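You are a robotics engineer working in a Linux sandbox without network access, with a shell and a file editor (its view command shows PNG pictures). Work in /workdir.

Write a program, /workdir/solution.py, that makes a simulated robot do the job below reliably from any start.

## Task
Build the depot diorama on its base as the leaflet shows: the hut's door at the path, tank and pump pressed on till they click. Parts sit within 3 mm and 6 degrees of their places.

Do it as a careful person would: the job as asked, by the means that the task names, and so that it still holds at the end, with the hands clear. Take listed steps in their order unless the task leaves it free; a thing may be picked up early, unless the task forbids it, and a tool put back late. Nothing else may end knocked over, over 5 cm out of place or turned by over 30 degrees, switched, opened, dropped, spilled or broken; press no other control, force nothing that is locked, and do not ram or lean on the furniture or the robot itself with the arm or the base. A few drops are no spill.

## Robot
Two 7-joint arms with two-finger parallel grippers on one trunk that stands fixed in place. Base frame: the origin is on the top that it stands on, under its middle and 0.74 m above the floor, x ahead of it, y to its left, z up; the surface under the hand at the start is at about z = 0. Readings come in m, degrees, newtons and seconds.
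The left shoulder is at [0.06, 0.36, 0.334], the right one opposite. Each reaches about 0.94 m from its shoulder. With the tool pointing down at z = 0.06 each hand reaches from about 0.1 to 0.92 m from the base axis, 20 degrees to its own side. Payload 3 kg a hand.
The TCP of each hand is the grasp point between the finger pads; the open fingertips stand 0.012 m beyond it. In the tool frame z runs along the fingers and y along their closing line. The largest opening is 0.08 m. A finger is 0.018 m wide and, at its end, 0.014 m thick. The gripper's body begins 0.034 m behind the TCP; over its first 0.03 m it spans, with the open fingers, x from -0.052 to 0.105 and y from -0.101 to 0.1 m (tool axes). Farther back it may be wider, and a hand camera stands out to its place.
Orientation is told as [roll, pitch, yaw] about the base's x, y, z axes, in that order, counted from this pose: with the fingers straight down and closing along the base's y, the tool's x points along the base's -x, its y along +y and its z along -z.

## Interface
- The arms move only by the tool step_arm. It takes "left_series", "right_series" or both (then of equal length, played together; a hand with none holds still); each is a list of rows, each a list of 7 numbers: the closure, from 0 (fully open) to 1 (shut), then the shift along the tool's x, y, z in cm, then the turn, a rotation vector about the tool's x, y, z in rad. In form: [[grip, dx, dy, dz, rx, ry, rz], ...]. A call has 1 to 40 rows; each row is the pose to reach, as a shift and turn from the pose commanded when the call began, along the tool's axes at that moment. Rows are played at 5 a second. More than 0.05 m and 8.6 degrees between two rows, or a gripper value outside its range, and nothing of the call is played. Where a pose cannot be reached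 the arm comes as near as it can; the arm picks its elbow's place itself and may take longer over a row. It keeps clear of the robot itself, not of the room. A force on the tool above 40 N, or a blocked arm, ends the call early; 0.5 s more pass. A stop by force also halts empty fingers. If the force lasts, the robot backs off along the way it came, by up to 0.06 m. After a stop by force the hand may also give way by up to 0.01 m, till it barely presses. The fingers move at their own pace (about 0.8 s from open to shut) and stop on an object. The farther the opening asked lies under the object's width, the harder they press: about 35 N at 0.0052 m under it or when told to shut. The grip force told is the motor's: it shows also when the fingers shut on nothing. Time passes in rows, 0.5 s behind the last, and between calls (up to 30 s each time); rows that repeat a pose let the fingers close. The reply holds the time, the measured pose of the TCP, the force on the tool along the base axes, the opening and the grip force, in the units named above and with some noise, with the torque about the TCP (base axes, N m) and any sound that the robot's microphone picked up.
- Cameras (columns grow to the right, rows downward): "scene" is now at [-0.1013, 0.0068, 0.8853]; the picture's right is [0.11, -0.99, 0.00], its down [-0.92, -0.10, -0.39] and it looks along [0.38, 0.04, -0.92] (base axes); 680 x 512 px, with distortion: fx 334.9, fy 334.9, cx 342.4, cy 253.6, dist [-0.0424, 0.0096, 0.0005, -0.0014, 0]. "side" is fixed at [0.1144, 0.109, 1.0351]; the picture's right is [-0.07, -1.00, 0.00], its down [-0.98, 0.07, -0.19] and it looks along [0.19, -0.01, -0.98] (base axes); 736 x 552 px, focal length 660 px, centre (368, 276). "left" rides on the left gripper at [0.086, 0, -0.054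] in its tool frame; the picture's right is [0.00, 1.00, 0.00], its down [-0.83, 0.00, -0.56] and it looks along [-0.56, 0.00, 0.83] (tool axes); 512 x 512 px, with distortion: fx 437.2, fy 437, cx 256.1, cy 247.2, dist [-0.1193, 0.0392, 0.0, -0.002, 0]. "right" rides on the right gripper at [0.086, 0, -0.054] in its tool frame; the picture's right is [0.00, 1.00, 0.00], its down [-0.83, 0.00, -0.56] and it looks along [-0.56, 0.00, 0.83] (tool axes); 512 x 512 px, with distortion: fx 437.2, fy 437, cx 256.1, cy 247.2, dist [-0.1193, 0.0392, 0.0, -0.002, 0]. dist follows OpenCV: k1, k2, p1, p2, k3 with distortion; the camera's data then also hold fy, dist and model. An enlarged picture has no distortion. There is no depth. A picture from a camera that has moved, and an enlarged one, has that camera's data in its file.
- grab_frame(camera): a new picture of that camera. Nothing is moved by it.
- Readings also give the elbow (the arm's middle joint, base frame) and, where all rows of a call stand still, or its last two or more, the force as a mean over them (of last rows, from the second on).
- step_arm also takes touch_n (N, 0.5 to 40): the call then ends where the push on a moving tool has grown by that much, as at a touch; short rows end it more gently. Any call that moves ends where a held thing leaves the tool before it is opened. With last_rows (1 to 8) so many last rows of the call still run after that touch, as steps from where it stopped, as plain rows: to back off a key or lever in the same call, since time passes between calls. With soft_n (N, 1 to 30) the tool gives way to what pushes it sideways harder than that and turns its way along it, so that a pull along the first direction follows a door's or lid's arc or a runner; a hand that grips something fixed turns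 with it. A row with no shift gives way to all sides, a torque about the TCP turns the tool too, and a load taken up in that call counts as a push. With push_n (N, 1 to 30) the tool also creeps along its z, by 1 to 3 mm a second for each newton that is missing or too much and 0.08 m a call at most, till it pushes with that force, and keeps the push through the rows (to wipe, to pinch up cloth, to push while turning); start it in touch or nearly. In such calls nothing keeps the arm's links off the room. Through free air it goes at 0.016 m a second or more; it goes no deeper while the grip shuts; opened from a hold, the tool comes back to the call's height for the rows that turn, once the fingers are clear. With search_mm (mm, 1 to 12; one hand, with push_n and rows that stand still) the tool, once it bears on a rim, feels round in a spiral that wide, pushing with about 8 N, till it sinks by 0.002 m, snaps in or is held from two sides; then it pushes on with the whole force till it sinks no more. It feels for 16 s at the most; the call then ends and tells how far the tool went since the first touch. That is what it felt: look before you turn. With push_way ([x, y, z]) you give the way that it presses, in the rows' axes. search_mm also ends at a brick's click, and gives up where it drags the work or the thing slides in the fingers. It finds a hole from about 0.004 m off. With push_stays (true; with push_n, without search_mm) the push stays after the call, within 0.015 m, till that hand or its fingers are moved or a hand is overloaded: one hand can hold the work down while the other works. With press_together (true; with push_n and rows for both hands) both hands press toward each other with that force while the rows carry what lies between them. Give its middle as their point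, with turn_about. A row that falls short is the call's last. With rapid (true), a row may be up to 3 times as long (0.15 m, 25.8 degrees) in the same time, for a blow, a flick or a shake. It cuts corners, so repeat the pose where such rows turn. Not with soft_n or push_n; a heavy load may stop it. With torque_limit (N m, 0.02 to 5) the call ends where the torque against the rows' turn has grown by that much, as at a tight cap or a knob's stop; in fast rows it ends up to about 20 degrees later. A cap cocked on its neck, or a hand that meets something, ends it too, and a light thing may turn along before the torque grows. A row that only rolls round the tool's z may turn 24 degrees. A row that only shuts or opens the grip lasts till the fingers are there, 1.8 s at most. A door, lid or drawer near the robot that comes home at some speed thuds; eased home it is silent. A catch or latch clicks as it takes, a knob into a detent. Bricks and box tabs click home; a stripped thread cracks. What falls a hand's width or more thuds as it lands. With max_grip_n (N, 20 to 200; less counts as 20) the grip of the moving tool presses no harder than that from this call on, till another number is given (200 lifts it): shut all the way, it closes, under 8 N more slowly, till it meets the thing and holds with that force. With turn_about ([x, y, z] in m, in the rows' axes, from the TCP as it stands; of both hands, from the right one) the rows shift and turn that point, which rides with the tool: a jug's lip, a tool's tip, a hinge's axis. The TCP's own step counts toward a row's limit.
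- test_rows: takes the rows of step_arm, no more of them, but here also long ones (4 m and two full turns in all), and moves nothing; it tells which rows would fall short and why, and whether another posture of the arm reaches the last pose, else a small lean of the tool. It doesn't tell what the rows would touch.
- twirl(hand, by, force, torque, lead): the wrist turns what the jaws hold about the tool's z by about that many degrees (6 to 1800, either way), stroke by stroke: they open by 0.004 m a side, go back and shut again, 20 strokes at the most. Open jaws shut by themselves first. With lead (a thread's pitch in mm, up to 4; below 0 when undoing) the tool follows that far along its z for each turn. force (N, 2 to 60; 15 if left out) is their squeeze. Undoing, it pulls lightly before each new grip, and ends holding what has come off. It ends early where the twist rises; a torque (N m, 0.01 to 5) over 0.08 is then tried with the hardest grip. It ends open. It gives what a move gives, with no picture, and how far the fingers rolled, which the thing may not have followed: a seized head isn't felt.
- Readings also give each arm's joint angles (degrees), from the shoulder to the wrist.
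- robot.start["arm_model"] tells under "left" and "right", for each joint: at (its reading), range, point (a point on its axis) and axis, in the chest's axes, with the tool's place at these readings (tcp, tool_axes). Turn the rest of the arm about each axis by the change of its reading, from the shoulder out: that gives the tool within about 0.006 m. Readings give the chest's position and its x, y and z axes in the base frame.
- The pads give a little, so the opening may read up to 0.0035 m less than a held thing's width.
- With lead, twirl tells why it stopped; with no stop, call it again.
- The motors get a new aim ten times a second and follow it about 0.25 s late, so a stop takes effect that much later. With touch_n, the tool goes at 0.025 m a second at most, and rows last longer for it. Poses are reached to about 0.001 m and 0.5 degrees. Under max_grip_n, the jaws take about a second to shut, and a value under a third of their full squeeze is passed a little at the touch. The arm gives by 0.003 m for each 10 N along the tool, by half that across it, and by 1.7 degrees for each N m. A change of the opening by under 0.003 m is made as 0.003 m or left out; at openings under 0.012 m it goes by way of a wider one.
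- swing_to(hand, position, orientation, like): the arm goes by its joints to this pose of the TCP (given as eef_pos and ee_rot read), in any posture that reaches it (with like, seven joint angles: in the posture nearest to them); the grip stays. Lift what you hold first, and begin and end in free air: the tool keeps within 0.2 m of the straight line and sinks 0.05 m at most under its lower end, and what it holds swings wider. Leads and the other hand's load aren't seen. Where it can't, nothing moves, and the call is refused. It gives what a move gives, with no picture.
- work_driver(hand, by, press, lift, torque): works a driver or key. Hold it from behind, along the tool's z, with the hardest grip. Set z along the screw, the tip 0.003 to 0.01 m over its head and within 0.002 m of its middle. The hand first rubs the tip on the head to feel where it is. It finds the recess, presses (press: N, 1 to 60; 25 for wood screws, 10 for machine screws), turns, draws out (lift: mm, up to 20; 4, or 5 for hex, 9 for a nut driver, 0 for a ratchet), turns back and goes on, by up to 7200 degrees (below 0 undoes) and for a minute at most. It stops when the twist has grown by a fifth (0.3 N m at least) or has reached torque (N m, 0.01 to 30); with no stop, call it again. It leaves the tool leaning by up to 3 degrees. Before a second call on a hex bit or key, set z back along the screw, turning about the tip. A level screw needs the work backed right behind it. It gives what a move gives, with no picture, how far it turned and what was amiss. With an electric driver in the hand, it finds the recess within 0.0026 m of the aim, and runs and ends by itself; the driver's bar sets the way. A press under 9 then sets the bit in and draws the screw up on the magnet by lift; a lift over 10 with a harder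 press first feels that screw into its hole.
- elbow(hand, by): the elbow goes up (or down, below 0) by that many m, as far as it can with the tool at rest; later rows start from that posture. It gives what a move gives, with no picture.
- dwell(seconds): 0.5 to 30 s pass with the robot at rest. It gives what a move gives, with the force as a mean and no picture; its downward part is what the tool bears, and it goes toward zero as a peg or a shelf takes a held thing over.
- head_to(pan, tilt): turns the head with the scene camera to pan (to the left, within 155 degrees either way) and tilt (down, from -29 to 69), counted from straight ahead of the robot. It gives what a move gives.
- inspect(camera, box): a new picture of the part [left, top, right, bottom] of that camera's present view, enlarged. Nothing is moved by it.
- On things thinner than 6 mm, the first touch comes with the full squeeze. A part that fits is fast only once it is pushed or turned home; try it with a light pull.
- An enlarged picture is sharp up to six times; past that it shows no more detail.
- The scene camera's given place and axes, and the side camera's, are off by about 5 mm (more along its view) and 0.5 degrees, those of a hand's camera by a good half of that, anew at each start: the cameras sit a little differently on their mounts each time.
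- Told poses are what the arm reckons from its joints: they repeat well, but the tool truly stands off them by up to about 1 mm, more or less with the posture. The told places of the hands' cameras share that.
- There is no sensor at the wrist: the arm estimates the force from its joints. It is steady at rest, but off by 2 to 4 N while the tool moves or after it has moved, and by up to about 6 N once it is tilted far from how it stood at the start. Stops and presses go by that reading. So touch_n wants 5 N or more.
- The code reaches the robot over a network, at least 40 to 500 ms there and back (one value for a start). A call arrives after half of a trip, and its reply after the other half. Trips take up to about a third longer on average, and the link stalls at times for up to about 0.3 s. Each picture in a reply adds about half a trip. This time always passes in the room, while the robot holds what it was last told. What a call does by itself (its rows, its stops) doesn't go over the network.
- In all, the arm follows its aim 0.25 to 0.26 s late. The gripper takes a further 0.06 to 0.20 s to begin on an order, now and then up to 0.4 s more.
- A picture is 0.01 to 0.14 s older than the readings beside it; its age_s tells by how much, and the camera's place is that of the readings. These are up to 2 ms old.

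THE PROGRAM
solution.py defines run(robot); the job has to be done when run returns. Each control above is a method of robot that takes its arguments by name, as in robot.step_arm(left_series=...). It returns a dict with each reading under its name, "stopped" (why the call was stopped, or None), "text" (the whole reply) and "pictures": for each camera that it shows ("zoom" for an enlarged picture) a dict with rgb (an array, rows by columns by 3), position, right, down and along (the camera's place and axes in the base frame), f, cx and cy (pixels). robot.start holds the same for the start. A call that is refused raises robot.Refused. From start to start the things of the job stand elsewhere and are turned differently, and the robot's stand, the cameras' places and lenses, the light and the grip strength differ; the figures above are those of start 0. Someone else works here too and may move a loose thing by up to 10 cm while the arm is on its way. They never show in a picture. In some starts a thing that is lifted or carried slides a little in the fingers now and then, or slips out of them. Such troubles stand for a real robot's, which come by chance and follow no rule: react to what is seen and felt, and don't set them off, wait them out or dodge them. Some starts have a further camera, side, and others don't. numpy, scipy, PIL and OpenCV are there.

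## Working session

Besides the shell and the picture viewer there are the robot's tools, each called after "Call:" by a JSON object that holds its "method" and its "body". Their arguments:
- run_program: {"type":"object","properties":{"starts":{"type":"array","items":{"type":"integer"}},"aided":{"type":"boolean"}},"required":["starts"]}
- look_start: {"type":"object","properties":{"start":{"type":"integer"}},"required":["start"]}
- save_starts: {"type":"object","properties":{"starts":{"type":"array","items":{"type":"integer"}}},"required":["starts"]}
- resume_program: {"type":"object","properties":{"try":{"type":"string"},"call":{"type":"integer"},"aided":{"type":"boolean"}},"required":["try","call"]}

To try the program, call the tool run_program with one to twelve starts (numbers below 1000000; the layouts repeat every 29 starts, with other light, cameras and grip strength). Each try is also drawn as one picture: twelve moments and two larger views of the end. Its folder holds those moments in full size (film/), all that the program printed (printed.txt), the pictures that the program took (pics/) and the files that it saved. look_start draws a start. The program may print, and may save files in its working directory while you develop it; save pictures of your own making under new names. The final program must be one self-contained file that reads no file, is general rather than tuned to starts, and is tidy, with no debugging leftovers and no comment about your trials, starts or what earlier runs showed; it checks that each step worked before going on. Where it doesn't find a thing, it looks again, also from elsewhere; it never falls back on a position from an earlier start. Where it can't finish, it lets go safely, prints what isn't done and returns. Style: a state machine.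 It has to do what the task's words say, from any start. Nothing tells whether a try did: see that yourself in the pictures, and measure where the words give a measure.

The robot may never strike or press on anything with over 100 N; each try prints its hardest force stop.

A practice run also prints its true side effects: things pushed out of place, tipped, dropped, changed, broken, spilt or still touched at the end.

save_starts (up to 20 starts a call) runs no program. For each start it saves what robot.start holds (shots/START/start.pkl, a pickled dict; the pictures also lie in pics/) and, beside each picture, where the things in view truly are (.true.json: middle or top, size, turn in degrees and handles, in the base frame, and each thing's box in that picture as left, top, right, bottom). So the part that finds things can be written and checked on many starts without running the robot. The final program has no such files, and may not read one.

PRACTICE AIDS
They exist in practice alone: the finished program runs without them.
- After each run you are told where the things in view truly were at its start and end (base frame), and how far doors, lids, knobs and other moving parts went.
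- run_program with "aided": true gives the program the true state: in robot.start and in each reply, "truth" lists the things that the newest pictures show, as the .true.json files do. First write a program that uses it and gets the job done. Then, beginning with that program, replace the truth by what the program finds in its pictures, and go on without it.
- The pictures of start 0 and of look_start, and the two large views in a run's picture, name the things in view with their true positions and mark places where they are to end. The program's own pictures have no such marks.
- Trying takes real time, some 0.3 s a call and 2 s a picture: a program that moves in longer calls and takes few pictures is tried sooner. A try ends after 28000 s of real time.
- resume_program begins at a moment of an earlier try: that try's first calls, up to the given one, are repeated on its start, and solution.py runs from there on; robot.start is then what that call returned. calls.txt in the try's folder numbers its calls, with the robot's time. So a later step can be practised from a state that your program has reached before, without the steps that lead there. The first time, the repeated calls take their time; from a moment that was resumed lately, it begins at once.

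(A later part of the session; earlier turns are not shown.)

```bash
cd /workdir && cat src/f_search.py src/g_room.py src/h_space.py
```

```text
# ------------------------------------------------ finding things in pictures

FLOORS = [MATERIALS.index(m) for m in ('table', 'board', 'ground', 'grass', 'stone')]
SCREENS = [MATERIALS.index(m) for m in ('robot', 'rubber', 'paper', 'figure')]
STRANGE = 9.0


class Balls:
    """An arm as a body that hides things."""

    def __init__(self, centres, radii):
        self.centres, self.radii = centres, radii

    def cast(self, origin, rays):
        to = self.centres - origin
        along = rays @ to.T
        hit = ((to * to).sum(1) - along ** 2 < self.radii ** 2) & (along > 0)
        ray = np.flatnonzero(hit.any(1))
        depth = np.where(hit[ray], along[ray], np.inf).min(1)
        return ray, depth, np.full(len(ray), MATERIALS.index('robot')), np.tile(Z, (len(ray), 1))


def lattice(low, high, step):
    return np.stack(np.meshgrid(*(np.arange(a, b, step) for a, b in zip(low, high))), -1)


def best_of(scored, count):
    return sorted(scored, key=lambda entry: -entry[0])[:count]


def colour_gain(view, bodies):
    """The gain that gives the floors in a view their true colours, or None if it shows too little of them."""
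    pixels = lattice((8, 8), view.size - 8, view.size[0] / 28).reshape(-1, 2)
    body, _, material, normal = trace(bodies + view.screens, view.eye, view.rays(pixels))
    floor = (body >= 0) & np.isin(material, FLOORS[:3]) & (normal[:, 2] > 0.9)
    columns, rows = pixels[floor].astype(int).T
    gains = np.log(ALBEDO[material[floor]] / (cv2.blur(view.rgb, (5, 5))[rows, columns] + 0.5))
    level = gains.mean(1, keepdims=True)
    likely = (np.abs(gains - level).max(1) < 0.2) & (np.abs(level[:, 0]) < 1)
    gains, spread = gains[likely], ((gains - level) / 0.04 + level / 0.35)[likely]
    alike = np.linalg.norm(spread[:, None] - spread, axis=-1) < 1
    if len(gains) < 25 or alike.sum(1).max() < 25:
        return None
    return np.exp(np.median(gains[alike[alike.sum(1).argmax()]], axis=0))


def resting_turns(kind):
    """For each way that a thing can rest, the orientations to try; and the degrees between them."""
    if kind == 'leaflet':
        return [[turn(Z, -90 + yaw) for yaw in (0, -10, 10, -20, 20, -30, 30)]], 10
    step = 10 if kind in FIXTURES else 15
    upright = [turn(Z, yaw) for yaw in (range(0, 360 // FOLDS[kind], step) if FOLDS[kind] else [0])]
    return [upright] + [[turn(Z, yaw) @ turn(*lie) for yaw in range(0, 360, step)] for lie in LIES.get(kind, ())], step


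def set_on(solid, rotation, place, level):
    """The pose of a body so turned, with its centre over a place and its lowest point on a level."""
    centre = apply(rotation, solid.centre)
    return shift(*(place[:2] - centre[:2]), level - apply(rotation, solid.outer)[:, 2].min()) @ rotation


class Sketch:
    """A view in coarse cells, set against what the known bodies would show there."""

    def __init__(self, view, bodies, cell):
        self.view = view
        across = view.size[0] * view.pixel_size(view.on_level(view.size / 2, 0))
        self.stride = view.size[0] / np.clip(across / cell, 100, 260)
        self.shape = tuple((view.size / self.stride).astype(int)[::-1])
        small = cv2.resize(view.image, None, fx=1 / self.stride, fy=1 / self.stride, interpolation=cv2.INTER_AREA)
        self.tones = tone(small[:self.shape[0], :self.shape[1]]).reshape(-1, 3)
        self.rays = view.rays(self.pixels(lattice((0, 0), self.shape[::-1], 1).reshape(-1, 2)))
        self.depth, self.level = np.full(len(self.rays), np.inf), np.zeros(len(self.rays))
        self.misfit, self.hidden = np.zeros(len(self.rays)), np.ones(len(self.rays), bool)
        self.likeness = {}
        self.add(bodies + view.screens)

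    @property
    def strange(self):
        return ((self.misfit >= STRANGE) & ~self.hidden).reshape(self.shape)

    def pixels(self, cells):
        return (cells + 0.5) * self.stride - 0.5

    def add(self, bodies):
        _, depth, material, normal = trace(bodies, self.view.eye, self.rays)
        new = depth < self.depth
        self.depth[new], self.hidden[new] = depth[new], np.isin(material[new], SCREENS)
        self.misfit[new] = np.minimum(unlike(self.tones[new], shaded(material[new], normal[new])), STRANGE)
        floor = new & np.isin(material, FLOORS)
        self.level[floor] = self.view.eye[2] + depth[floor] * self.rays[floor, 2]

    def evidence(self, material):
        """For each cell, how much better (to 1) or worse (to -1) this material would explain it."""
        if material not in self.likeness:
            self.likeness[material] = np.minimum.reduce(
                [unlike(self.tones, tone(light * ALBEDO[material])) for light in (0.62, 1)]).clip(0, 1.3 * STRANGE)
        better = (self.misfit - self.likeness[material]) / (self.misfit + self.likeness[material] + 1)
        return np.where(self.hidden, 0, better).reshape(self.shape).astype(np.float32)

    def span(self, length):
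        """A length on the table in the view's middle, as an odd number of cells."""
        return int(length / self.view.pixel_size(self.view.on_level(self.view.size / 2, 0)) / self.stride) | 1

    def clutter(self):
        """Cells in strange patches that are larger than any part."""
        def disc(size):
            return cv2.getStructuringElement(cv2.MORPH_ELLIPSE, (self.span(size),) * 2)

        odd = ((self.misfit > STRANGE / 3) & ~self.hidden).reshape(self.shape)
        patches = cv2.morphologyEx(odd.astype(np.uint8), cv2.MORPH_CLOSE, disc(0.02))
        core = cv2.blur(patches.astype(np.float32), (self.span(0.13),) * 2, borderType=cv2.BORDER_REPLICATE) > 0.75
        return (cv2.dilate(core.astype(np.uint8), disc(0.1)) & patches).astype(bool)

    def stencil(self, solid, pose):
        """Cells spread over a body's picture, their materials, the cells of a rim round it, and each one's area."""
        corners = (self.view.project(apply(pose, solid.outer)) + 0.5) / self.stride - 0.5
        step = np.sqrt(np.prod(np.ptp(corners, axis=0)) / 500)
        near = int(1.2 / step) + 1
        cells = lattice(corners.min(0) - (near + 2) * step, corners.max(0) + (near + 2) * step, step)
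        body, _, material, _ = trace([(solid, pose)], self.view.eye, self.view.rays(self.pixels(cells)).reshape(-1, 3))
        away = cv2.distanceTransform((body < 0).reshape(cells.shape[:2]).astype(np.uint8), cv2.DIST_L2, 3)
        return cells[away == 0], material[body == 0], cells[(away > near) & (away <= near + 2)], step ** 2

    def slide(self, solid, pose, maps, reach):
        """The best of the places within reach (m) of a pose: its evidence in m2 and as a share, and the pose."""
        cells, material, rim, area = self.stencil(solid, pose)
        centre = apply(pose, solid.centre)
        moves = np.c_[lattice((-5, -5), (6, 6), 1).reshape(-1, 2) * reach / 5, np.zeros(121)]
        slid = np.r_[cells, rim] + (self.view.project(centre + moves) - self.view.project(centre))[:, None] / self.stride
        slid = np.clip(slid.round().astype(int) + 1, 0, np.add(self.shape[::-1], 1))
        scores = maps[np.r_[material, np.full(len(rim), -1)], slid[..., 1], slid[..., 0]].sum(1)
        best = scores.argmax()
        return (scores[best] * area * (self.stride * self.view.pixel_size(centre)) ** 2,
                scores[best] / max(len(cells), 1), shift(*moves[best]) @ pose)

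    def likely_cells(self, kind, rotations, maps, most):
        """Cells that have a thing's colours around them, and little else that is strange."""
        def around(cells, size):
            return cv2.blur(cells.astype(np.float32), (size | 1,) * 2, borderType=cv2.BORDER_CONSTANT)

        solid = LOOKS[kind]
        width, middle = self.span(1.6 * solid.radius), self.view.on_level(self.view.size / 2, 0)
        votes, promise = np.clip(3 * maps[:, 1:-1, 1:-1] - 0.6, 0, 1), np.zeros(self.shape)
        for rotation in rotations:
            _, materials, _, area = self.stencil(solid, set_on(solid, rotation, middle, 0))
            shares = np.sqrt(np.bincount(materials) * area) / width
            promise = np.maximum(promise, sum(np.tanh(around(votes[m], width) / shares[m] ** 2) * shares[m] / shares.sum()
                                              for m in set(materials)))
        promise *= (1 - around(self.strange & (votes.max(0) == 0), 2 * width)) ** 2
        if kind not in FIXTURES:
            promise *= 1 - 0.75 * around(self.clutter(), width)
        promise = around(promise, width // 2)
        for _ in range(most):
            row, column = np.unravel_index(promise.argmax(), self.shape)
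            if promise[row, column] < 0.05:
                return
            cv2.circle(promise, (int(column), int(row)), int(0.8 * width), 0, -1)
            yield row, column

    def candidates(self, kind, most=5):
        """Poses in which a thing would explain strange cells; the best first."""
        solid, (turns, step) = LOOKS[kind], resting_turns(kind)
        maps = np.zeros((len(MATERIALS) + 1, *np.add(self.shape, 2)), np.float32)
        for material in set(solid.materials):
            maps[material, 1:-1, 1:-1] = self.evidence(material)
        if kind not in FIXTURES:
            maps[-1] = -maps.max(0)
        found = []
        for row, column in self.likely_cells(kind, [lie[0] for lie in turns], maps, most):
            level, here = self.level.reshape(self.shape)[row, column], []
            for lie in turns:
                height = apply(set_on(solid, lie[0], Z, level), solid.centre)[2]
                place = self.view.on_level(self.pixels(np.array([column, row])), height)
                tries = [self.slide(solid, set_on(solid, rotation, place, level), maps, 0.55 * solid.radius)
                         for rotation in lie]
                for _, share, pose in best_of(tries, 2):
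                    turned = [about(apply(pose, solid.centre), turn(Z, step * k / 3)) @ pose for k in (-1, 0, 1)]
                    if share > 0:
                        here += best_of([self.slide(solid, p, maps, 0.1 * solid.radius) for p in turned], 1)
            found += best_of(here, 3)
        return [pose for _, share, pose in best_of(found, 8) if share > 0.1]
# --------------------------------------------------------- what stands where

PARTS = ('window wall', 'end wall', 'end wall', 'door wall', 'roof', 'tank', 'tree', 'trestle', 'pump', 'pipe',
         'pole', 'fence', 'fence')
SLACK = {**dict.fromkeys(SOLIDS, 0.3 * MM), **dict.fromkeys(WALLS + ('base',), 0.0), 'tree': MM, 'leaflet': MM}
KIT_RADIUS = 0.62
SHARP = 3.5 * MM


class Thing:
    """A thing of the job where it was last seen; blur (m) is how far off that may be."""

    def __init__(self, kind):
        self.kind, self.solid = kind, SOLIDS[kind]
        self.host, self.local, self.blur = None, None, 1.0
        self.seen = self.held = self.built = False
        self.mirages = []

    @property
    def pose(self):
        return self.local if self.host is None else self.host.pose @ self.local

    @property
    def centre(self):
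        return apply(self.pose, self.solid.centre)

    @property
    def found(self):
        return self.seen and (self.host is None or self.host.seen)

    def put(self, pose, blur, host=None):
        self.local = pose if host is None else inverse(host.pose) @ pose
        self.host, self.blur, self.seen = host, blur, True

    def covers(self, points):
        """Which points lie over this fixture."""
        return np.all(np.abs(apply(inverse(self.pose), points)[..., :2]) < self.solid.high[:2], -1)


def view_error(view, point):
    """How far a view may misplace what it shows at a point."""
    return 0.5 * MM + np.linalg.norm(point - view.eye) * (0.007 if view.camera.name in HANDS else 0.014)


def shown_share(solid, pose, eye, around, view=None):
    """How much of a body is in sight from an eye, and within a view's frame."""
    points = apply(pose, solid.skin[::len(solid.skin) // 80 + 1])
    free = trace(around, eye, unit(points - eye))[1] > np.linalg.norm(points - eye, axis=1) - 4 * MM
    return (free if view is None else free & view.shows(points)).mean()


class Room:
    """The things of the job, kept up to date by each new view."""

    def __init__(self):
        self.things = [Thing(kind) for kind in FIXTURES + PARTS]
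        self.base, self.floors, self.parts = self.things[0], self.things[:3], self.things[len(FIXTURES):]
        self.heaps = np.zeros((0, 3))

    def missing(self):
        return [t for t in self.things if not t.seen and not t.held]

    def bodies(self, *but):
        return [(TABLE, np.eye(4))] + [(t.solid, t.pose) for t in self.things if t.found and t not in but]

    def level(self, points):
        """The height of the table, board or base under points."""
        return np.max([np.zeros(np.shape(points)[:-1])]
                      + [t.covers(points) * (GROUND if t is self.base else BOARD_TOP) * MM
                         for t in self.floors if t.seen], axis=0)

    def settled(self, thing, pose, eye):
        """A pose slid along the line of sight till it rests on its floor, and how sure that height is (mm)."""
        points, centre = apply(pose, thing.solid.outer), apply(pose, thing.solid.centre)
        floor = self.level(points) * (thing.kind not in FIXTURES)
        feet = floor[thing.solid.outer[:, 2] < MM]
        if angle_between(pose[:3, 2], Z) < 6 and not np.ptp(feet):
            rise, doubt = feet[0] - pose[2, 3], 0.4
        else:
            rise, doubt = (floor - points[:, 2]).max(), 1.5
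        return shift(*(centre - eye) * rise / min(centre[2] - eye[2], -0.03)) @ pose, doubt

    def measure(self, thing, view, start, blur, solid=None):
        """Fits a resting thing in a view, from a pose that may be off by blur."""
        solid, error = solid or thing.solid, view_error(view, start[:3, 3]) / MM
        riders = [t for t in self.things if t.host is thing and t.seen]
        around = self.bodies(thing, *riders) + [(t.solid, start @ t.local) for t in riders]
        anchor, doubt = self.settled(thing, start, view.eye)
        if thing.kind in FIXTURES:
            anchor = about(anchor[:3, 3], swing_onto(anchor[:3, 2], Z)) @ anchor
        prior = leeway(blur / MM, max(doubt, error / 3), error / 20 if thing.kind in FIXTURES else 4,
                       np.degrees(blur / solid.radius) + 3 * (thing.kind not in FIXTURES))
        return fit_pose(solid, start, [view], around, 1.5 * blur, prior, anchor, slack=SLACK[thing.kind])

    def accept(self, thing, pose, view):
        """Takes a pose that was seen in a view for a thing's own."""
        blur, first = view_error(view, pose[:3, 3]), thing.local is None
        if blur > SHARP:
            pose = self.settled(thing, pose, view.eye)[0]
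        hosts = [t for t in self.floors if t.seen and thing.kind not in FIXTURES and t.covers(pose[:3, 3])]
        thing.put(pose, blur, *hosts[:1])
        for kind, x, y in HOLDERS.get(thing.kind, ()) if first else ():
            for part in [t for t in self.parts if t.kind == kind and t.local is None][:1]:
                part.put(pose @ shift(x * MM, y * MM, BOARD_TOP * MM), 4 * MM, thing)

    def review(self, view, things=None):
        """Checks things against a view: corrects those that are there, and strikes those that are gone."""
        gain = colour_gain(view, self.bodies())
        if gain is not None:
            view.camera.gain = gain
            view.balance(gain)
        for thing in self.things if things is None else things:
            if not thing.found or thing.held or thing.built:
                continue
            fixture, error = thing.kind in FIXTURES, view_error(view, thing.centre)
            if not fixture and (view.camera.name not in HANDS or thing.solid.radius < 22 * view.pixel_size(thing.centre)):
                continue
            share = shown_share(thing.solid, thing.pose, view.eye, self.bodies(thing) + view.screens, view)
            if share < (0.2 if fixture else 0.4):
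                continue
            fit = self.measure(thing, view, thing.pose, thing.blur + error + MM)
            if fit.quality > 0.5:
                if thing is self.base and fit.quality > 0.6 and share > 0.35:
                    fit = self.calibrate(view, fit)
                if error < 2.5 * thing.blur:
                    self.accept(thing, fit.pose, view)
            elif share > 0.55 or things is not None:
                thing.seen = False
                if thing.blur > 2 * error:
                    thing.mirages.append(thing.centre)

    def calibrate(self, view, fit):
        """Corrects a camera's mount by the base, which lies flat on the table."""
        flat = about(fit.pose[:3, 3], swing_onto(fit.pose[:3, 2], Z)) @ fit.pose
        before = view.pose
        view.camera.learn(view, self.base.solid, fit, shift(z=-flat[2, 3]) @ flat, leeway(500, 0.6, 0.1, 90))
        fit.pose = view.pose @ inverse(before) @ fit.pose
        return fit

    def search(self, view, things):
        """Looks for missing things in a view."""
        sketch = Sketch(view, self.bodies(), 2.5 * MM) if things else None
        for thing in things:
            fixture, best = thing.kind in FIXTURES, Fit(None)
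            stocked = thing.kind in HOLDERS and thing.local is None
            for pose in [] if thing.seen else sketch.candidates(thing.kind):
                centre = apply(pose, thing.solid.centre)
                remote = self.base.local is not None and np.linalg.norm(centre - self.base.centre) > KIT_RADIUS
                refuted = any(np.linalg.norm(centre - place) < 0.03 for place in thing.mirages)
                tiny = thing.solid.radius < 19 * view.pixel_size(centre)
                if remote or tiny or best.quality > 0.85 or (refuted and view_error(view, centre) > SHARP):
                    continue
                fit = self.measure(thing, view, pose, 4 * MM + 0.03 * thing.solid.radius, LOOKS[thing.kind] if stocked else None)
                if fit.quality > best.quality and shown_share(thing.solid, fit.pose, view.eye, view.screens, view) > 0.3:
                    best = fit
            if best.quality > (0.55 if fixture else 0.64):
                self.accept(thing, best.pose, view)
                sketch.add([(t.solid, t.pose) for t in self.things if thing in (t, t.host)])

    def note_clutter(self, view):
        """Takes large strange patches for heaps that grow toward their middles."""
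        sketch = Sketch(view, self.bodies(), 6 * MM)
        clutter = sketch.clutter()
        inward = cv2.distanceTransform(clutter.astype(np.uint8), cv2.DIST_L2, 3)[clutter] / sketch.span(1.0)
        points = view.on_level(sketch.pixels(np.argwhere(clutter)[:, ::-1]), 0.01)
        points[:, 2] = np.minimum(0.012 + 0.45 * inward, 0.08)
        self.heaps = np.vstack([self.heaps, points])
# --------------------------------------------------- free space and the ways

PARK = {hand: np.radians([out, -25, 0, -110, 0, 55, 0]) for hand, out in zip(HANDS, (20, -20))}
AT_EASE = np.radians([0, 10, 0, -120, 0, 130, 0])
JOINT_EFFORT = np.array([1, 1, 0.8, 0.8, 0.5, 0.5, 0.3])
CRUISE_HEIGHT, CRUISE_GAP, LOW_TOLL = 0.17, 0.022, 250
BACK_OFF, LIFT = 0.06, 0.035


class Obstacles:
    """Points on all that stands on the table, and on what may stand at the wall beside the kit."""

    def __init__(self, room, but=None, more=()):
        things = [t for t in room.things if t.local is not None and not t.held]
        centres = np.array([t.centre for t in things if t.kind not in FIXTURES] + [np.zeros(3)])
        to_kit = cKDTree(centres[:, :2])
        bank = lattice((0.48, -1.1), (0.78, 1.1), 0.025).reshape(-1, 2)
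        bank = np.c_[bank, np.minimum(1.9 * (bank[:, 0] - 0.47), 0.27)][to_kit.query(bank)[0] > 0.2]
        heaps = room.heaps[to_kit.query(room.heaps[:, :2])[0] > 0.06]
        for thing in things:
            if thing.kind in FIXTURES:
                bank, heaps = bank[~thing.covers(bank)], heaps[~thing.covers(heaps)]
        skins = np.vstack([apply(t.pose, t.solid.skin[(t.solid.skin[:, 2] > 0.011) | (t.kind not in FIXTURES)])
                           for t in things if t is not but] + [MAST.skin, *more])
        self.wall = max(0.71, skins[:, 0].max(), centres[:, 0].max() + 0.08)
        self.points = np.vstack([skins, bank, heaps])
        self.tree = cKDTree(self.points, 32, compact_nodes=False, balanced_tree=False)

    def distance(self, points):
        nearest = self.tree.query(points, distance_upper_bound=0.12)[0]
        return np.minimum.reduce([nearest, points[..., 2] - BOARD_TOP * MM, self.wall - points[..., 0]])

    def near(self, point, radius):
        return self.points[cdist([point], self.points)[0] < radius]


def load_balls(opening, solid=None, pose=None):
    """Centres, in the tool's frame, of small balls that cover the fingers and what they hold."""
    centres = [(0, side * (opening / 2 + y), z) for side in (-1, 1) for y, z in ((0.007, 0.002), (0.018, -0.02))]
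    if solid is None:
        return np.array(centres)
    sparse = solid.skin[np.unique(np.round(solid.skin / 0.022), axis=0, return_index=True)[1]]
    return np.vstack([centres, apply(pose, sparse)])


class Space:
    """Where one arm can go, with the other in a given posture."""

    def __init__(self, rig, hand, obstacles, rival_posture):
        self.arm, self.obstacles = rig.arms[hand], obstacles
        rival = rig.arms[other(hand)]
        self.rival = rival.balls(rival.frames(rival_posture))[0]

    def gaps(self, postures, load=None):
        """For each posture, the arm's least gap and its lowest point. The hand counts only with a load."""
        frames = self.arm.frames(postures)
        balls = self.arm.balls(frames)
        counted = (BALL_LINK >= 2) & (~HAND_BALLS | (load is not None))
        centres, sizes, own = balls[:, counted], BALL_SIZE[counted], 1.5 * own_room(balls)
        if load is not None:
            held = np.einsum('nij,kj->nki', frames[:, -1, :3, :3], load) + frames[:, -1, None, :3, 3]
            centres, sizes = np.concatenate([centres, held], 1), np.r_[sizes, np.full(len(load), 0.011)]
            trunk = BALL_LINK <= 3
            apart = np.linalg.norm(held[:, :, None] - balls[:, None, trunk], axis=-1) - BALL_SIZE[trunk]
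            own = np.minimum(own, apart.min((1, 2)))
        to_rival = (cdist(centres.reshape(-1, 3), self.rival) - BALL_SIZE).min(1).reshape(len(centres), -1)
        room = np.minimum(self.obstacles.distance(centres), to_rival) - sizes
        return np.minimum(room.min(1), own), (centres[..., 2] - sizes).min(1)

    def postures(self, tool, load=None):
        """The postures that reach a pose with room to spare, and their costs; the easiest first."""
        postures = self.arm.solve(tool)
        if not len(postures):
            return postures, np.zeros(0)
        gaps = self.gaps(postures, load)[0]
        costs = (((postures - AT_EASE) ** 2) @ [0.05, 0.1, 0.3, 0.1, 0.2, 0.1, 0.02]
                 + 4 * np.maximum(0.3 - self.arm.spare(postures), 0) + 40 * np.maximum(0.04 - gaps, 0)
                 + 3 * np.maximum(postures[:, 3] + 0.9, 0))
        order = [i for i in np.argsort(costs) if gaps[i] > 0.012]
        return postures[order], costs[order]

    def ways_out(self, posture):
        """Postures on the way up from one, straight and slanting away from the arm's stand."""
        tool = self.arm.tool(posture)
        away, found = unit((tool[:3, 3] - self.arm.shoulder) * [1, 1, 0]), []
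        for way in (Z, unit(Z + away), unit(Z - away / 2), unit(Z / 4 + away)):
            passed = [posture]
            for far in (0.05, 0.1, 0.16):
                passed = self.arm.follow(passed[-1], [shift(*way * (far - less)) @ tool for less in (0.025, 0)])
                if passed is None:
                    break
                found.append(passed[-1])
        return found

    def toll(self, a, b, load, least):
        """What a swing costs beside its length: nothing if it is high and clear, infinity if it is barred."""
        postures = np.linspace(a, b, int(np.abs(b - a) @ JOINT_EFFORT / 0.07) + 3)
        if self.gaps(postures[2::5], load)[0].min() < least:
            return np.inf
        gaps, lowest = self.gaps(postures, load)
        sideways = np.linalg.norm(np.diff(self.track(postures), axis=0), axis=1)
        return np.inf if gaps.min() < least else (LOW_TOLL * sideways @ np.maximum(CRUISE_HEIGHT - lowest[1:], 0)
                                                  + 10 * np.maximum(1.5 * CRUISE_GAP - gaps, 0).sum())

    def track(self, postures):
        """Coordinates in which a step is as long as the hand's sideways sweep."""
        tools = self.arm.frames(postures)[:, -1]
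        return np.c_[tools[:, :2, 3], 0.05 * tools[:, :2, 1]]

    def estimates(self, nodes, load):
        """The lengths of the swings between postures, and the tolls that their ends let expect."""
        track, low = self.track(nodes), CRUISE_HEIGHT - self.gaps(nodes, load)[1]
        under = np.mean([np.maximum(share * low + (1 - share) * low[:, None], 0) for share in np.arange(0.05, 1, 0.1)], 0)
        return cdist(nodes * JOINT_EFFORT, nodes * JOINT_EFFORT) + 0.5, LOW_TOLL * cdist(track, track) * under

    def route(self, start, goal, load):
        """Postures through which the arm can swing from start to goal, or None."""
        least = dict(enumerate(np.minimum(self.gaps([start, goal], load)[0] - 3 * MM, CRUISE_GAP)))
        nodes, tolls, dice = np.array([start, goal]), {}, np.random.default_rng(0)
        vias = self.ways_out(start) + self.ways_out(goal)
        for end in (start, goal):
            place = self.arm.tool(end)[:3, 3] - self.arm.shoulder
            vias += [np.r_[np.arctan2(place[1], place[0]), np.radians(bend), end[6]]
                     for bend in ((-10, 0, -125, 0, 115), (-30, 0, -135, 0, 105))]
            vias += [end + np.radians([0, -lift, 0, stretch, 0, 0, 0]) for lift, stretch in ((12, 0), (25, 0), (8, 12), (15, 25))]
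        for spread in (0.2, 0.3, 0.5, 0.7):
            vias = np.clip(vias, self.arm.low + 0.05, self.arm.high - 0.05)
            nodes = np.vstack([nodes, vias[self.gaps(vias, load)[0] > CRUISE_GAP]])
            lengths, expected = self.estimates(nodes, load)
            for _ in range(150):
                costs = lengths + 1.2 * expected + 0.3
                for (i, j), toll in tolls.items():
                    costs[i, j] = costs[j, i] = lengths[i, j] + toll
                before, path = dijkstra(costs, indices=1, return_predecessors=True)[1], [0]
                if before[0] < 0:
                    break
                while path[-1] != 1:
                    path.append(before[path[-1]])
                fresh = [(i, j) for i, j in map(sorted, zip(path, path[1:])) if (i, j) not in tolls]
                if not fresh:
                    return nodes[path]
                for i, j in fresh:
                    tolls[i, j] = self.toll(nodes[i], nodes[j], load, min(least.get(k, CRUISE_GAP) for k in (i, j)))
            vias = dice.choice(nodes, (40, 2)).mean(1) + dice.normal(0, spread, (40, 7))
        return None

    def legs(self, a, b):
        """A swing cut into legs on which the tool keeps near a straight line."""
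        middle = (a + b) / 2
        places = self.arm.frames([a, middle, b])[:, -1, :3, 3]
        if np.linalg.norm(places[1] - places[::2].mean(0)) < 0.04 and (np.abs(b - a) * JOINT_EFFORT).max() < 1:
            return [b]
        return self.legs(a, middle) + self.legs(middle, b)
```

```bash
cd /workdir && cat src/i_plan.py src/j_steps.py src/k_crew.py
```

```text
# ------------------------------------------------- grips and how to use them

NEVER = np.inf
# Where a part can be gripped: point (mm), closing line, width (mm), and the costs to seat it and to offer it so.
HOLDS = {
    **{kind: [((0, 0, 42), Y, 5, 0, NEVER), ((0, 0, 49), Y, 5, 0.4, NEVER), ((half - 18, 0, 46), Y, 5, 1.5, NEVER),
              ((half - 8, 0, 40), Y, 5, NEVER, 0), ((half - 11, 0, 28), Z, 56, NEVER, 1)]
       for kind, half in zip(WALLS, (47, 31, 47))},
    'roof': [((0, 0, 40), Y, 22, 0, NEVER), ((0, 0, 41.5), X, 22, 0.2, NEVER), ((0, 0, -2), Y, 61, NEVER, 1)],
    'pipe': [((0, 0, 23), Y, 10, 0, NEVER), ((0, 0, 20), Y, 10, 0.1, NEVER), ((0, 0, 17), Y, 10, 0.3, NEVER),
             ((0, 0, 11), Y, 10, NEVER, 0), ((0, 0, 4), Y, 10, NEVER, 1), ((0, 0, 35), Y, 16.4, 0.7, NEVER),
             ((0, 0, 20.5), Z, 41, NEVER, NEVER)],
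    'trestle': [((0, 0, 78), Y, 46, 0, NEVER), ((13, 0, 79), Y, 46, 0.5, NEVER), ((17, 0, 55), Y, 39.8, 3, 1),
                ((17, 0, 35), Y, 39.8, NEVER, 0), ((17, 0, 12), Y, 39.8, NEVER, 0.3)],
    'tank': [((0, 0, 21), Y, 45, 0, NEVER), ((0, 0, 31), Y, 46, 0.6, NEVER), ((0, 0, 6), Y, 45, NEVER, 0)],
    'pump': [((0, 0, 21), Y, 17.3, 0, NEVER), ((0, 0, 15), Y, 17.3, 0.3, 0), ((0, 0, 31), Y, 18.8, 0.3, NEVER),
             ((0, 0, 37), Y, 18.8, 0.8, NEVER), ((0, 0, 46), Y, 15.6, NEVER, NEVER), ((0, 0, 3), Y, 20.4, NEVER, 0.5),
             ((0, 0, 25.5), Z, 51, NEVER, NEVER)],
    'tree': [((0, 0, 97), Y, 21.6, 0, NEVER), ((0, 0, 34), Y, 9.8, 0.5, 0), ((0, 0, 84), Y, 27.7, 1, NEVER)],
    'pole': [((0, 0, 119), Y, 7, 0, NEVER), ((0, 0, 100), Y, 7.2, 0.5, NEVER), ((0, 0, 70), Y, 7.4, 0.3, 0)],
    'fence': [((0, 0, 37), Y, 4.8, 0, NEVER), ((0, 0, 42), Y, 4.8, 0.3, NEVER), ((12, 0, 38), Y, 4.8, 0.5, NEVER),
              ((28, 0, 40), Y, 6, 1.5, 0), ((0, 0, 31), X, 70, 2, 0.5)],
}
# The ways in which a part may be put down to be gripped anew, with their costs.
RESTS = {kind: [(*lies[0], 1)] * (kind not in ('roof', 'tank')) + [(Y, 0, 0)] * (kind in ('roof', 'tank', 'pump', 'trestle'))
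         for kind, lies in LIES.items()}
FINGERTIP = np.array([(side * x, 0, z) for side in (-1, 1) for x, z in ((9, -6), (9, 9), (6.5, 12.3))]) * MM
MEETING, ALOFT = (0.38, 0, 0.3), 0.2
FAIR_COST, MOST_COST = 4.5, 22


def symmetries(kind, step):
    return np.array([turn(Z, yaw) for yaw in range(0, 360, 360 // FOLDS[kind] if FOLDS[kind] else step)])


def lean_cost(tools):
    """A cost for tools that lean; near the table also for a slanting closing line and a camera that hangs low."""
    lean = np.degrees(np.arccos(np.clip(-tools[..., 2, 2], -1, 1)))
    roll = np.degrees(np.arcsin(np.minimum(np.abs(tools[..., 2, 1]), 1)))
    lowest = (tools[..., 2, :3] @ HAND_CORNERS.T).min(-1) + tools[..., 2, 3]
    low = lean / 90 + (lean / 60) ** 3 + (roll / 14) ** 2 + 0.6 * np.maximum(-tools[..., 2, 0], 0)
    return np.where(tools[..., 2, 3] > ALOFT, np.where(lean > 115, np.inf, (lean / 90) ** 2),
                    np.where((lean > 82) | (roll > 33) | (lowest < 4 * MM), np.inf, low))


def breadth(skin, margin, behind):
    """How wide points in the tool's frame are, where they lie between the pads or so far behind them."""
    between = (np.abs(skin[:, 0]) < 9 * MM + margin) & (skin[:, 2] < 12 * MM + margin) & (skin[:, 2] > -6 * MM - behind)
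    return 2 * np.abs(skin[between, 1]).max(initial=0)


class Grip:
    """The tool's pose on a part, the width between its pads, and the width that its fingers have to pass."""

    def __init__(self, solid, pose):
        skin = apply(inverse(pose), solid.skin)
        self.pose, self.width, self.girth = pose, breadth(skin, 0, 0), breadth(skin, 3 * MM, 1)
        self.possible = self.girth < FULL_OPENING - 4 * MM and box_gap(HAND_BOXES, skin) > 3 * MM


class Stop:
    """The hand where it takes or leaves a part, with its postures there, backed off empty, and lifted with the part."""

    def __init__(self, tool, opening, postures, cost):
        self.tool, self.opening, self.cost = tool, opening, cost
        self.posture, self.empty, self.laden = postures


class Move:
    """One hand takes a part and brings it to a goal: its seat, the other hand, or a rest on the table."""

    def __init__(self, purpose, hand, grip, take, leave, goal, cost):
        self.purpose, self.hand, self.grip, self.cost = purpose, hand, grip, cost
        self.take, self.leave, self.goal = take, leave, goal


class Goals:
    """Poses that a part may be brought to for one purpose, their costs, and from how high it is lowered there."""

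    def __init__(self, purpose, lift, choices):
        self.purpose, self.lift = purpose, lift
        self.costs = np.array([cost for cost, _ in choices], float)
        self.poses = np.reshape([pose for _, pose in choices], (-1, 4, 4))

    def strike(self, pose):
        self.costs[np.all(self.poses == pose, (1, 2))] = np.inf


class Planner:
    """Chooses the hand and the grip that bring a part to its seat, by way of a rest if need be."""

    def __init__(self, rig, room, part, step, barred, offer=None):
        """barred lists (hand, tool) that have failed; offer is the move by which a hand holds the part out."""
        self.rig, self.room, self.part, self.step, self.barred = rig, room, part, step, barred
        self.rooms, self.stops = {}, {}
        if offer is None:
            self.obstacles = Obstacles(room, part)
            self.spaces = {hand: Space(rig, hand, self.obstacles, PARK[other(hand)]) for hand in HANDS}
        else:
            self.obstacles = Obstacles(room, part, [apply(offer.leave.tool, hand_skin(offer.grip.width, offer.leave.opening))])
            self.spaces = {other(offer.hand): Space(rig, other(offer.hand), self.obstacles, offer.leave.posture)}

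    def grips(self, pose, goals):
        """(least cost of the move, cost, the part's pose once gripped, tool on it, width) for a part that lies so."""
        kind, found = self.part.kind, []
        poses = pose @ symmetries(kind, 15)
        lying = abs(pose[2, 2]) < 0.5 and pose[2, 3] < ALOFT
        if lying and not FOLDS[kind]:
            poses = poses @ turn(Z, np.degrees(np.arctan2(pose[2, 1], pose[2, 0])))
        for point, line, width, to_seat, to_offer in HOLDS[kind]:
            cost = {'seat': to_seat, 'offer': to_offer, 'rest': min(to_seat, to_offer, 2)}[goals.purpose]
            point, along = np.multiply(point, MM), X if line is Z else -Z
            square = frame(np.c_[np.cross(line, along), line, along])
            gripped, extras = self.squeezed(poses, point, line) if lying and not FOLDS[kind] else (poses, 0)
            flips = () if cost is NEVER else (0, 180) if point[0] or line is Z else (0,)
            tilts = [0] if line is Z and not FOLDS[kind] else np.arange(-180, 180, 7.5)
            for tilt, flip in itertools.product(tilts, flips):
                grip = shift(*point) @ turn(line, tilt) @ square @ turn(Z, flip) @ shift(z=-3 * MM)
                costs = cost + extras + lean_cost(gripped @ grip)
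                later = (lean_cost(goals.poses @ grip) + goals.costs).min(initial=np.inf)
                found += [(c + later, c, p, grip, width * MM) for c, p in zip(costs, gripped) if c + later < np.inf]
        return sorted(found, key=lambda option: option[0])

    @staticmethod
    def squeezed(poses, point, line):
        """The poses into which closing fingers can turn a round part that lies loose, and their costs."""
        axis, pivot = poses[0, :3, 2], apply(poses[0], point)
        if line is Z:
            return about(pivot, swing_onto(axis, axis * [1, 1, 0])) @ poses, 5 * abs(axis[2])
        skews = np.array([0, -12, 12, -24, 24, -36, 36])
        return np.vstack([about(pivot, turn(Z, skew)) @ poses for skew in skews]), np.repeat((skews / 16) ** 2, len(poses))

    def off_floor(self, tool, width):
        """A tool slid up along its pads till the fingertips clear the floor, or None if they would miss the part."""
        tips = apply(tool, np.vstack([FINGERTIP + (0, side * (width / 2 + y), 0) for side in (-1, 1) for y in (0, 0.018)]))
        up = unit(Z - tool[2, 1] * tool[:3, 1])
        rise = max((self.room.level(tips) + 1.3 * MM - tips[:, 2]).max(), 0) / up[2]
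        overlap = ((FINGERTIP - 3 * MM * Z) @ tool[:3, :3].T @ -up).max() - rise
        return shift(*up * rise) @ tool if overlap > 0.8 * MM else None

    def hand_room(self, tool, grip, lift):
        """The opening with which the hand fits in at a pose, and a cost for the tightness; or None."""
        corners = apply(tool, HAND_CORNERS)
        body = min((corners[:, 2] - self.room.level(corners)).min(), self.obstacles.wall - corners[:, 0].max())
        if body < 4 * MM:
            return None
        near = self.obstacles.near(apply(tool, -0.07 * Z), 0.17)
        near = apply(inverse(tool), near[near[:, 2] > self.room.level(tool[:3, 3]) + 0.8 * MM])
        swept = np.array([[0, 0, -BACK_OFF], [0, 0, 0]])
        for share in (0, 0.5, 1) if tool[2, 2] > -0.99 else (0,):
            body = body > 4 * MM and min(body, box_gap(HAND_BOXES + swept, near - tool[2, :3] * lift * share))
        for play in (6 * MM, 4 * MM, 2.5 * MM, 1.3 * MM) if body > 4 * MM else ():
            opening = min(grip.girth + 2 * play, FULL_OPENING)
            if box_gap(hand_boxes(grip.width, opening)[len(HAND_BOXES):] + swept, near, 3 * MM) > min(0.6 * play, 2 * MM):
                return opening, 120 * max(0.016 - body, 0) + max(3 * MM / play - 0.7, 0)
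        return None

    def stop(self, hand, tool, grip, lift):
        """How a hand would stand at a pose, or None if it can't."""
        key = tool.round(4).tobytes()
        if np.linalg.norm(apply(tool, -TOOL_LENGTH * Z) - self.rig.arms[hand].shoulder) > 0.8:
            return None
        if key not in self.rooms:
            self.rooms[key] = self.hand_room(tool, grip, lift)
        if (hand, key) not in self.stops:
            self.stops[hand, key], space = None, self.spaces[hand]
            failures = sum(h == hand and np.all(np.less(gap(t, tool), (0.008, 12))) for h, t in self.barred)
            for posture, cost in list(zip(*space.postures(tool)))[:12:3] if self.rooms[key] else ():
                shares = np.linspace(0.25, 1, 4)
                empty = space.arm.follow(posture, [tool @ shift(z=-BACK_OFF * share) for share in shares])
                laden = space.arm.follow(posture, [shift(z=lift * share) @ tool for share in shares])
                if empty is not None and laden is not None and space.gaps(np.r_[empty, laden])[0].min() > 0.012:
                    opening, tightness = self.rooms[key]
                    cost += tightness + 2 * failures + 6 * max(0.2 - space.arm.spare(np.r_[empty, laden]).min(), 0)
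                    self.stops[hand, key] = Stop(tool, opening, (posture, empty[-1], laden[-1]), cost)
                    break
        return self.stops[hand, key]

    def best_leave(self, hand, grip, goals, bound=np.inf):
        """(cost, stop, goal) of the cheapest of the goals that a hand can reach with a grip."""
        best = bound, None, None
        tools = goals.poses @ grip.pose
        costs = lean_cost(tools) + goals.costs
        for k in np.argsort(costs, kind='stable')[:40]:
            stop = self.stop(hand, tools[k], grip, goals.lift) if costs[k] + 0.25 < best[0] else None
            if stop and costs[k] + stop.cost < best[0]:
                best = costs[k] + stop.cost, stop, goals.poses[k]
        return best

    def best_move(self, pose, goals, bound, hands=HANDS):
        """The cheapest move of the part from a pose to one of the goals, or None if none is under the bound."""
        best = None
        for least, cost, gripped, grip, width in self.grips(pose, goals)[:1500]:
            if least + 0.6 >= bound:
                break
            tool = self.off_floor(gripped @ grip, width)
            grip = None if tool is None else Grip(self.part.solid, inverse(gripped) @ tool)
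            if grip is None or not grip.possible or abs(grip.width - width) > 1.3 * MM:
                continue
            before = Grip(self.part.solid, inverse(pose) @ tool)
            before.width = grip.width
            for hand in sorted(self.spaces.keys() & hands):
                take = self.stop(hand, tool, before, LIFT)
                if take and least + take.cost + 0.25 < bound:
                    more, leave, goal = self.best_leave(hand, grip, goals, bound - cost - take.cost)
                    if leave:
                        bound = cost + take.cost + more
                        best = Move(goals.purpose, hand, grip, take, leave, goal, bound)
        return best

    def rests(self):
        """Open places on the table or a board where the part could be put down."""
        solid, middle = self.part.solid, self.room.base.centre[1]
        spots = lattice((0.12, middle - 0.55), (0.56, middle + 0.45), 0.02).reshape(-1, 2) @ np.eye(2, 3)
        levels = self.room.level(spots[:, None] + lathe([(solid.radius + 0.015, 0)], sides=8))
        tall = self.obstacles.points[self.obstacles.points[:, 2] > 0.011]
        room = cKDTree(tall[:, :2]).query(spots[:, :2])[0]
        reaches = np.array([np.linalg.norm((spots - s.arm.shoulder)[:, :2], axis=1) for s in self.spaces.values()])
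        costs = 20 * np.maximum(0.13 - room, 0) + 6 * np.maximum(np.abs(reaches - 0.48) - 0.14, 0).sum(0)
        costs[(np.ptp(levels, axis=1) > 0) | (room < 0.7 * solid.radius + 0.015)] = np.inf
        found = []
        for _ in range(4):
            k = costs.argmin()
            for axis, angle, cost in RESTS[self.part.kind] if costs[k] < np.inf else ():
                rolls = symmetries(self.part.kind, 90) if angle else [np.eye(4)]
                found += [(costs[k] + cost, set_on(solid, turn(Z, yaw) @ turn(axis, angle) @ roll, spots[k], levels[k, 0]))
                          for roll in rolls for yaw in range(0, 360, 45)]
            costs[np.linalg.norm(spots - spots[k], axis=1) < 0.12] = np.inf
        return Goals('rest', LIFT, found)

    def seats(self):
        """The part on its seat in each turn that looks alike, and short of it for a grip that leaves no room."""
        seat, depth = self.room.base.pose @ self.step.seat, self.step.depth
        return Goals('seat', depth + LIFT, [(cost, shift(z=depth * short) @ seat @ copy)
                                            for short, cost in ((0, 0), (0.25, 2), (0.5, 3))
                                            for copy in symmetries(self.part.kind, 30)])

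    def offers(self, giver):
        """The part in the air between the arms, with its top toward the hand that is to take it."""
        lean = X if giver == 'left' else -X
        return Goals('offer', LIFT, [((tilt / 90) ** 2, shift(*MEETING) @ turn(lean, tilt) @ turn(Z, yaw) @ shift(*-self.part.solid.centre))
                                     for tilt in (15, 45, 75) for yaw in range(0, 360, 90 if FOLDS[self.part.kind] else 45)])

    def handover(self, pose, bound):
        """The cheapest move that holds the part out so that the other hand can seat it, or None."""
        best = None
        for giver in HANDS:
            offers, taker = self.offers(giver), self.rig.arms[other(giver)]
            near = np.linalg.norm(self.seats().poses[0, :2, 3] - taker.shoulder[:2]) < 0.85
            for _ in range(3 * near):
                move = self.best_move(pose, offers, bound - 1, [giver])
                if move is None:
                    break
                after = Planner(self.rig, self.room, self.part, self.step, self.barred, move)
                then = after.best_move(move.goal, self.seats(), bound - move.cost)
                if then:
                    move.cost += then.cost
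                    best, bound = move, move.cost
                    break
                offers.strike(move.goal)
        return best

    def onward(self, pose, bound):
        """The move that seats the part from a pose, or hands it over if that is easier; or None."""
        direct = self.best_move(pose, self.seats(), min(bound, 3 * FAIR_COST))
        if len(self.spaces) < 2 or (direct and direct.cost < FAIR_COST):
            return direct
        return self.handover(pose, direct.cost if direct else bound) or direct

    def plan(self):
        """The next move for the part, or None."""
        best = self.onward(self.part.pose, MOST_COST)
        if len(self.spaces) < 2 or (best and best.cost < 2 * FAIR_COST):
            return best
        rests, fallback = self.rests(), best
        for _ in range(3):
            move = self.best_move(self.part.pose, rests, best.cost - FAIR_COST if best else MOST_COST)
            if move is None or self.onward(move.goal, best.cost - move.cost if best else MOST_COST):
                return move or fallback
            fallback = fallback or move
            rests.strike(move.goal)
        return fallback
# ------------------------------------------------------- the leaflet's steps

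class Step:
    """A part's seat on the base (mm, degrees), how deep it goes in (mm), and whether it clicks home."""

    def __init__(self, kind, place, z, depth, yaw=0, clicks=False):
        self.kind, self.depth, self.clicks = kind, depth * MM, clicks
        self.seat = shift(place[0] * MM, place[1] * MM, z * MM) @ turn(Z, yaw)


STEPS = (Step('window wall', (HUT[0], HUT[1] + 34), GROUND, 44),
         Step('end wall', (HUT[0] - 50, HUT[1]), GROUND, 44, yaw=90),
         Step('end wall', (HUT[0] + 50, HUT[1]), GROUND, 44, yaw=90),
         Step('door wall', (HUT[0], HUT[1] - 34), GROUND, 44),
         Step('roof', HUT, 72, 8),
         Step('pipe', HUT, 108, 12),
         Step('trestle', TOWER, 10, 14),
         Step('tank', TOWER, 95, 10, clicks=True),
         Step('pump', PUMP_PIN, GROUND, 10, clicks=True),
         Step('tree', TREE_HOLE, 10, 14),
         Step('pole', POLE_SOCKET, 10, 14),
         Step('fence', FENCE_SEATS[0], 10, 14),
         Step('fence', FENCE_SEATS[1], 10, 14))
# ------------------------------------------------- going about and looking

def held_leeway(tool, centre, shifts, turns):
    """The information matrix of a held part known to so many mm and degrees along the tool's axes."""
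    back = tool[:3, :3].T
    slopes = np.block([[back, back @ np.cross(centre - tool[:3, 3], np.eye(3)).T], [np.zeros((3, 3)), back]])
    return slopes.T @ np.diag(1 / np.r_[np.multiply(shifts, MM), np.radians(turns)] ** 2) @ slopes


class Crew:
    """The arms and cameras at work in the room."""

    def __init__(self, rig, room):
        self.rig, self.room = rig, room
        self.loads = dict.fromkeys(HANDS, ())
        self.seen_at_start = dict(rig.frames)

    def space(self, hand):
        rival = other(hand)
        more = [apply(self.rig.tool(rival), hand_skin(self.rig.opening(rival), self.rig.opening(rival)))]
        if self.loads[rival]:
            solid, pose = self.loads[rival]
            more.append(apply(self.rig.tool(rival) @ pose, solid.skin))
        return Space(self.rig, hand, Obstacles(self.room, more=more), self.rig.posture(rival))

    def swing(self, hand, goal):
        """Takes an arm to a posture by a way that is clear."""
        if np.abs(self.rig.posture(hand) - goal).max() < 0.03:
            return
        space = self.space(hand)
        route = space.route(self.rig.posture(hand), goal, load_balls(self.rig.opening(hand), *self.loads[hand]))
        if route is None:
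            raise Trouble(f'there is no clear way for the {hand} arm')
        for posture in [leg for a, b in zip(route, route[1:]) for leg in space.legs(a, b)]:
            stopped = self.rig.swing(hand, posture)
            if stopped or gap(self.rig.tool(hand), space.arm.tool(posture))[0] > 0.015:
                raise Trouble(f'the {hand} arm did not get there: {stopped}')

    def parked(self, hand):
        return np.abs(self.rig.posture(hand) - PARK[hand]).max() < 0.3

    def park(self, hand):
        if not self.parked(hand):
            self.swing(hand, PARK[hand])

    def travel(self, hand, goal):
        """Takes an arm to a posture; the other one first gets out of the way, unless it holds something."""
        if not self.loads[other(hand)]:
            self.park(other(hand))
        self.swing(hand, goal)

    def ease(self, hand, goal, away, within=0.12 * MM):
        """Brings the tool exactly to a pose. Its joints stick in tiny moves, so it backs away for each correction."""
        aim = goal
        self.rig.glide(hand, [shift(*away * 4 * MM) @ aim, aim], pace=0.012)
        for _ in range(3):
            miss = offset_from(goal, self.rig.tool(hand), np.zeros(3))
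            if np.linalg.norm(np.cross(miss[:3], away)) < within and np.linalg.norm(miss[3:]) < within / 0.06:
                break
            aim = nudged(aim, np.clip(miss, -0.003, 0.003), np.zeros(3))
            self.rig.glide(hand, [shift(*away * 4 * MM) @ aim] * 2 + [aim], pace=0.012)
        if np.any(np.greater(gap(self.rig.tool(hand), goal), (2.5 * MM, 2))):
            raise Trouble(f'the {hand} hand falls short')

    def calibrate(self):
        """Finds how each hand's camera sits, from the fingers in its first picture."""
        for hand in HANDS:
            view, tool = self.seen_at_start[hand], self.rig.tool(hand)
            fingers, palm = hand_bodies(tool, self.rig.opening(hand))
            fit = fit_pose(fingers[0], tool, [view], [palm], 7 * MM, leeway(3, 3, 0.3, 0.3))
            if fit.quality > 0.35:
                view.camera.learn(view, fingers[0], fit, tool, leeway(0.3, 0.3, 2, 2))

    def scan(self, name, points=None):
        """Takes a picture and brings the room up to date by it."""
        view = self.rig.view(name, points)
        self.room.review(view)
        self.room.search(view, self.room.missing())
        return view

    def stations(self, hand, point, distance, thing):
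        """(cost, posture) of places from which a hand's camera sees a point, and the thing there."""
        space = Space(self.rig, hand, Obstacles(self.room), PARK[other(hand)])
        load, now = load_balls(self.rig.opening(hand), *self.loads[hand]), self.rig.posture(hand)
        around, found = self.room.bodies(thing) + [(MAST, np.eye(4))], []
        for farther, tilt, yaw in itertools.product((0, 0.08, 0.2), (-15, 0, 17, 34), range(0, 360, 30)):
            tool = turn(Z, yaw) @ frame(DOWN) @ turn(Y, tilt)
            camera = tool @ self.rig.mount[hand]
            place = shift(*point - apply(camera, (distance + farther) * Z))
            postures, costs = space.postures(place @ tool, load)
            if len(postures):
                costs += 0.35 * np.linalg.norm((postures - now) * JOINT_EFFORT, axis=1) + 12 * farther + abs(tilt - 10) / 60
                hidden = 1 - shown_share(thing.solid, thing.pose, (place @ camera)[:3, 3], around) if thing else 0
                found.append((costs.min() + 6 * hidden, postures[costs.argmin()]))
        return found

    def look_at(self, point, distance=0.27, thing=None):
        """Brings the handiest camera near a point and scans what it shows."""
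        hands = [hand for hand in HANDS if not self.loads[other(hand)]]
        choices = [(cost + (not self.parked(other(hand))), hand, posture)
                   for hand in hands for cost, posture in self.stations(hand, point, distance, thing)]
        if not choices:
            raise Trouble('no camera gets near')
        _, hand, posture = min(choices, key=lambda choice: choice[0])
        self.travel(hand, posture)
        return self.scan(hand)

    def overview(self):
        """Scans the table from above, with the arms out of the way; yields each view."""
        for hand in sorted(HANDS, key=lambda h: -self.rig.tool(h)[2, 3]):
            self.park(hand)
        yield self.scan('scene')
        head = self.rig.frames['scene']
        middle = (self.room.base.centre if self.room.base.local is not None else head.on_level(head.size / 2, 0))[1]
        for x, y in itertools.product((0.18, 0.5), (middle - 0.28, middle + 0.17)):
            yield self.scan('scene', slab(x, y, 0.4, 0.5, 0, 0))
        for hand in HANDS:
            yield self.scan(hand)

    def comb(self, thing):
        """Looks over the table from near by, outward from where a thing is likeliest; yields each view."""
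        room = self.room
        likely = [t for t in (thing, room.floors[2 if thing.kind in WALLS + ('roof',) else 1], room.base) if t.local is not None]
        start = likely[0].centre[:2] if likely else np.array([0.35, 0.2])
        spots = start + lattice((-0.6, -0.8), (0.61, 0.81), 0.2).reshape(-1, 2)
        spots = spots[(spots[:, 0] > -0.05) & (spots[:, 0] < 0.7)]
        for spot in sorted(spots, key=lambda s: np.linalg.norm(s - start))[:14]:
            try:
                yield self.look_at(np.r_[spot, 0.02], 0.36)
            except Trouble:
                continue

    def find(self, thing):
        """Searches till a thing is found."""
        views = itertools.chain(self.overview(), self.comb(thing))
        while not thing.seen:
            if next(views, None) is None:
                raise Trouble(f'the {thing.kind} is nowhere to be seen')
```

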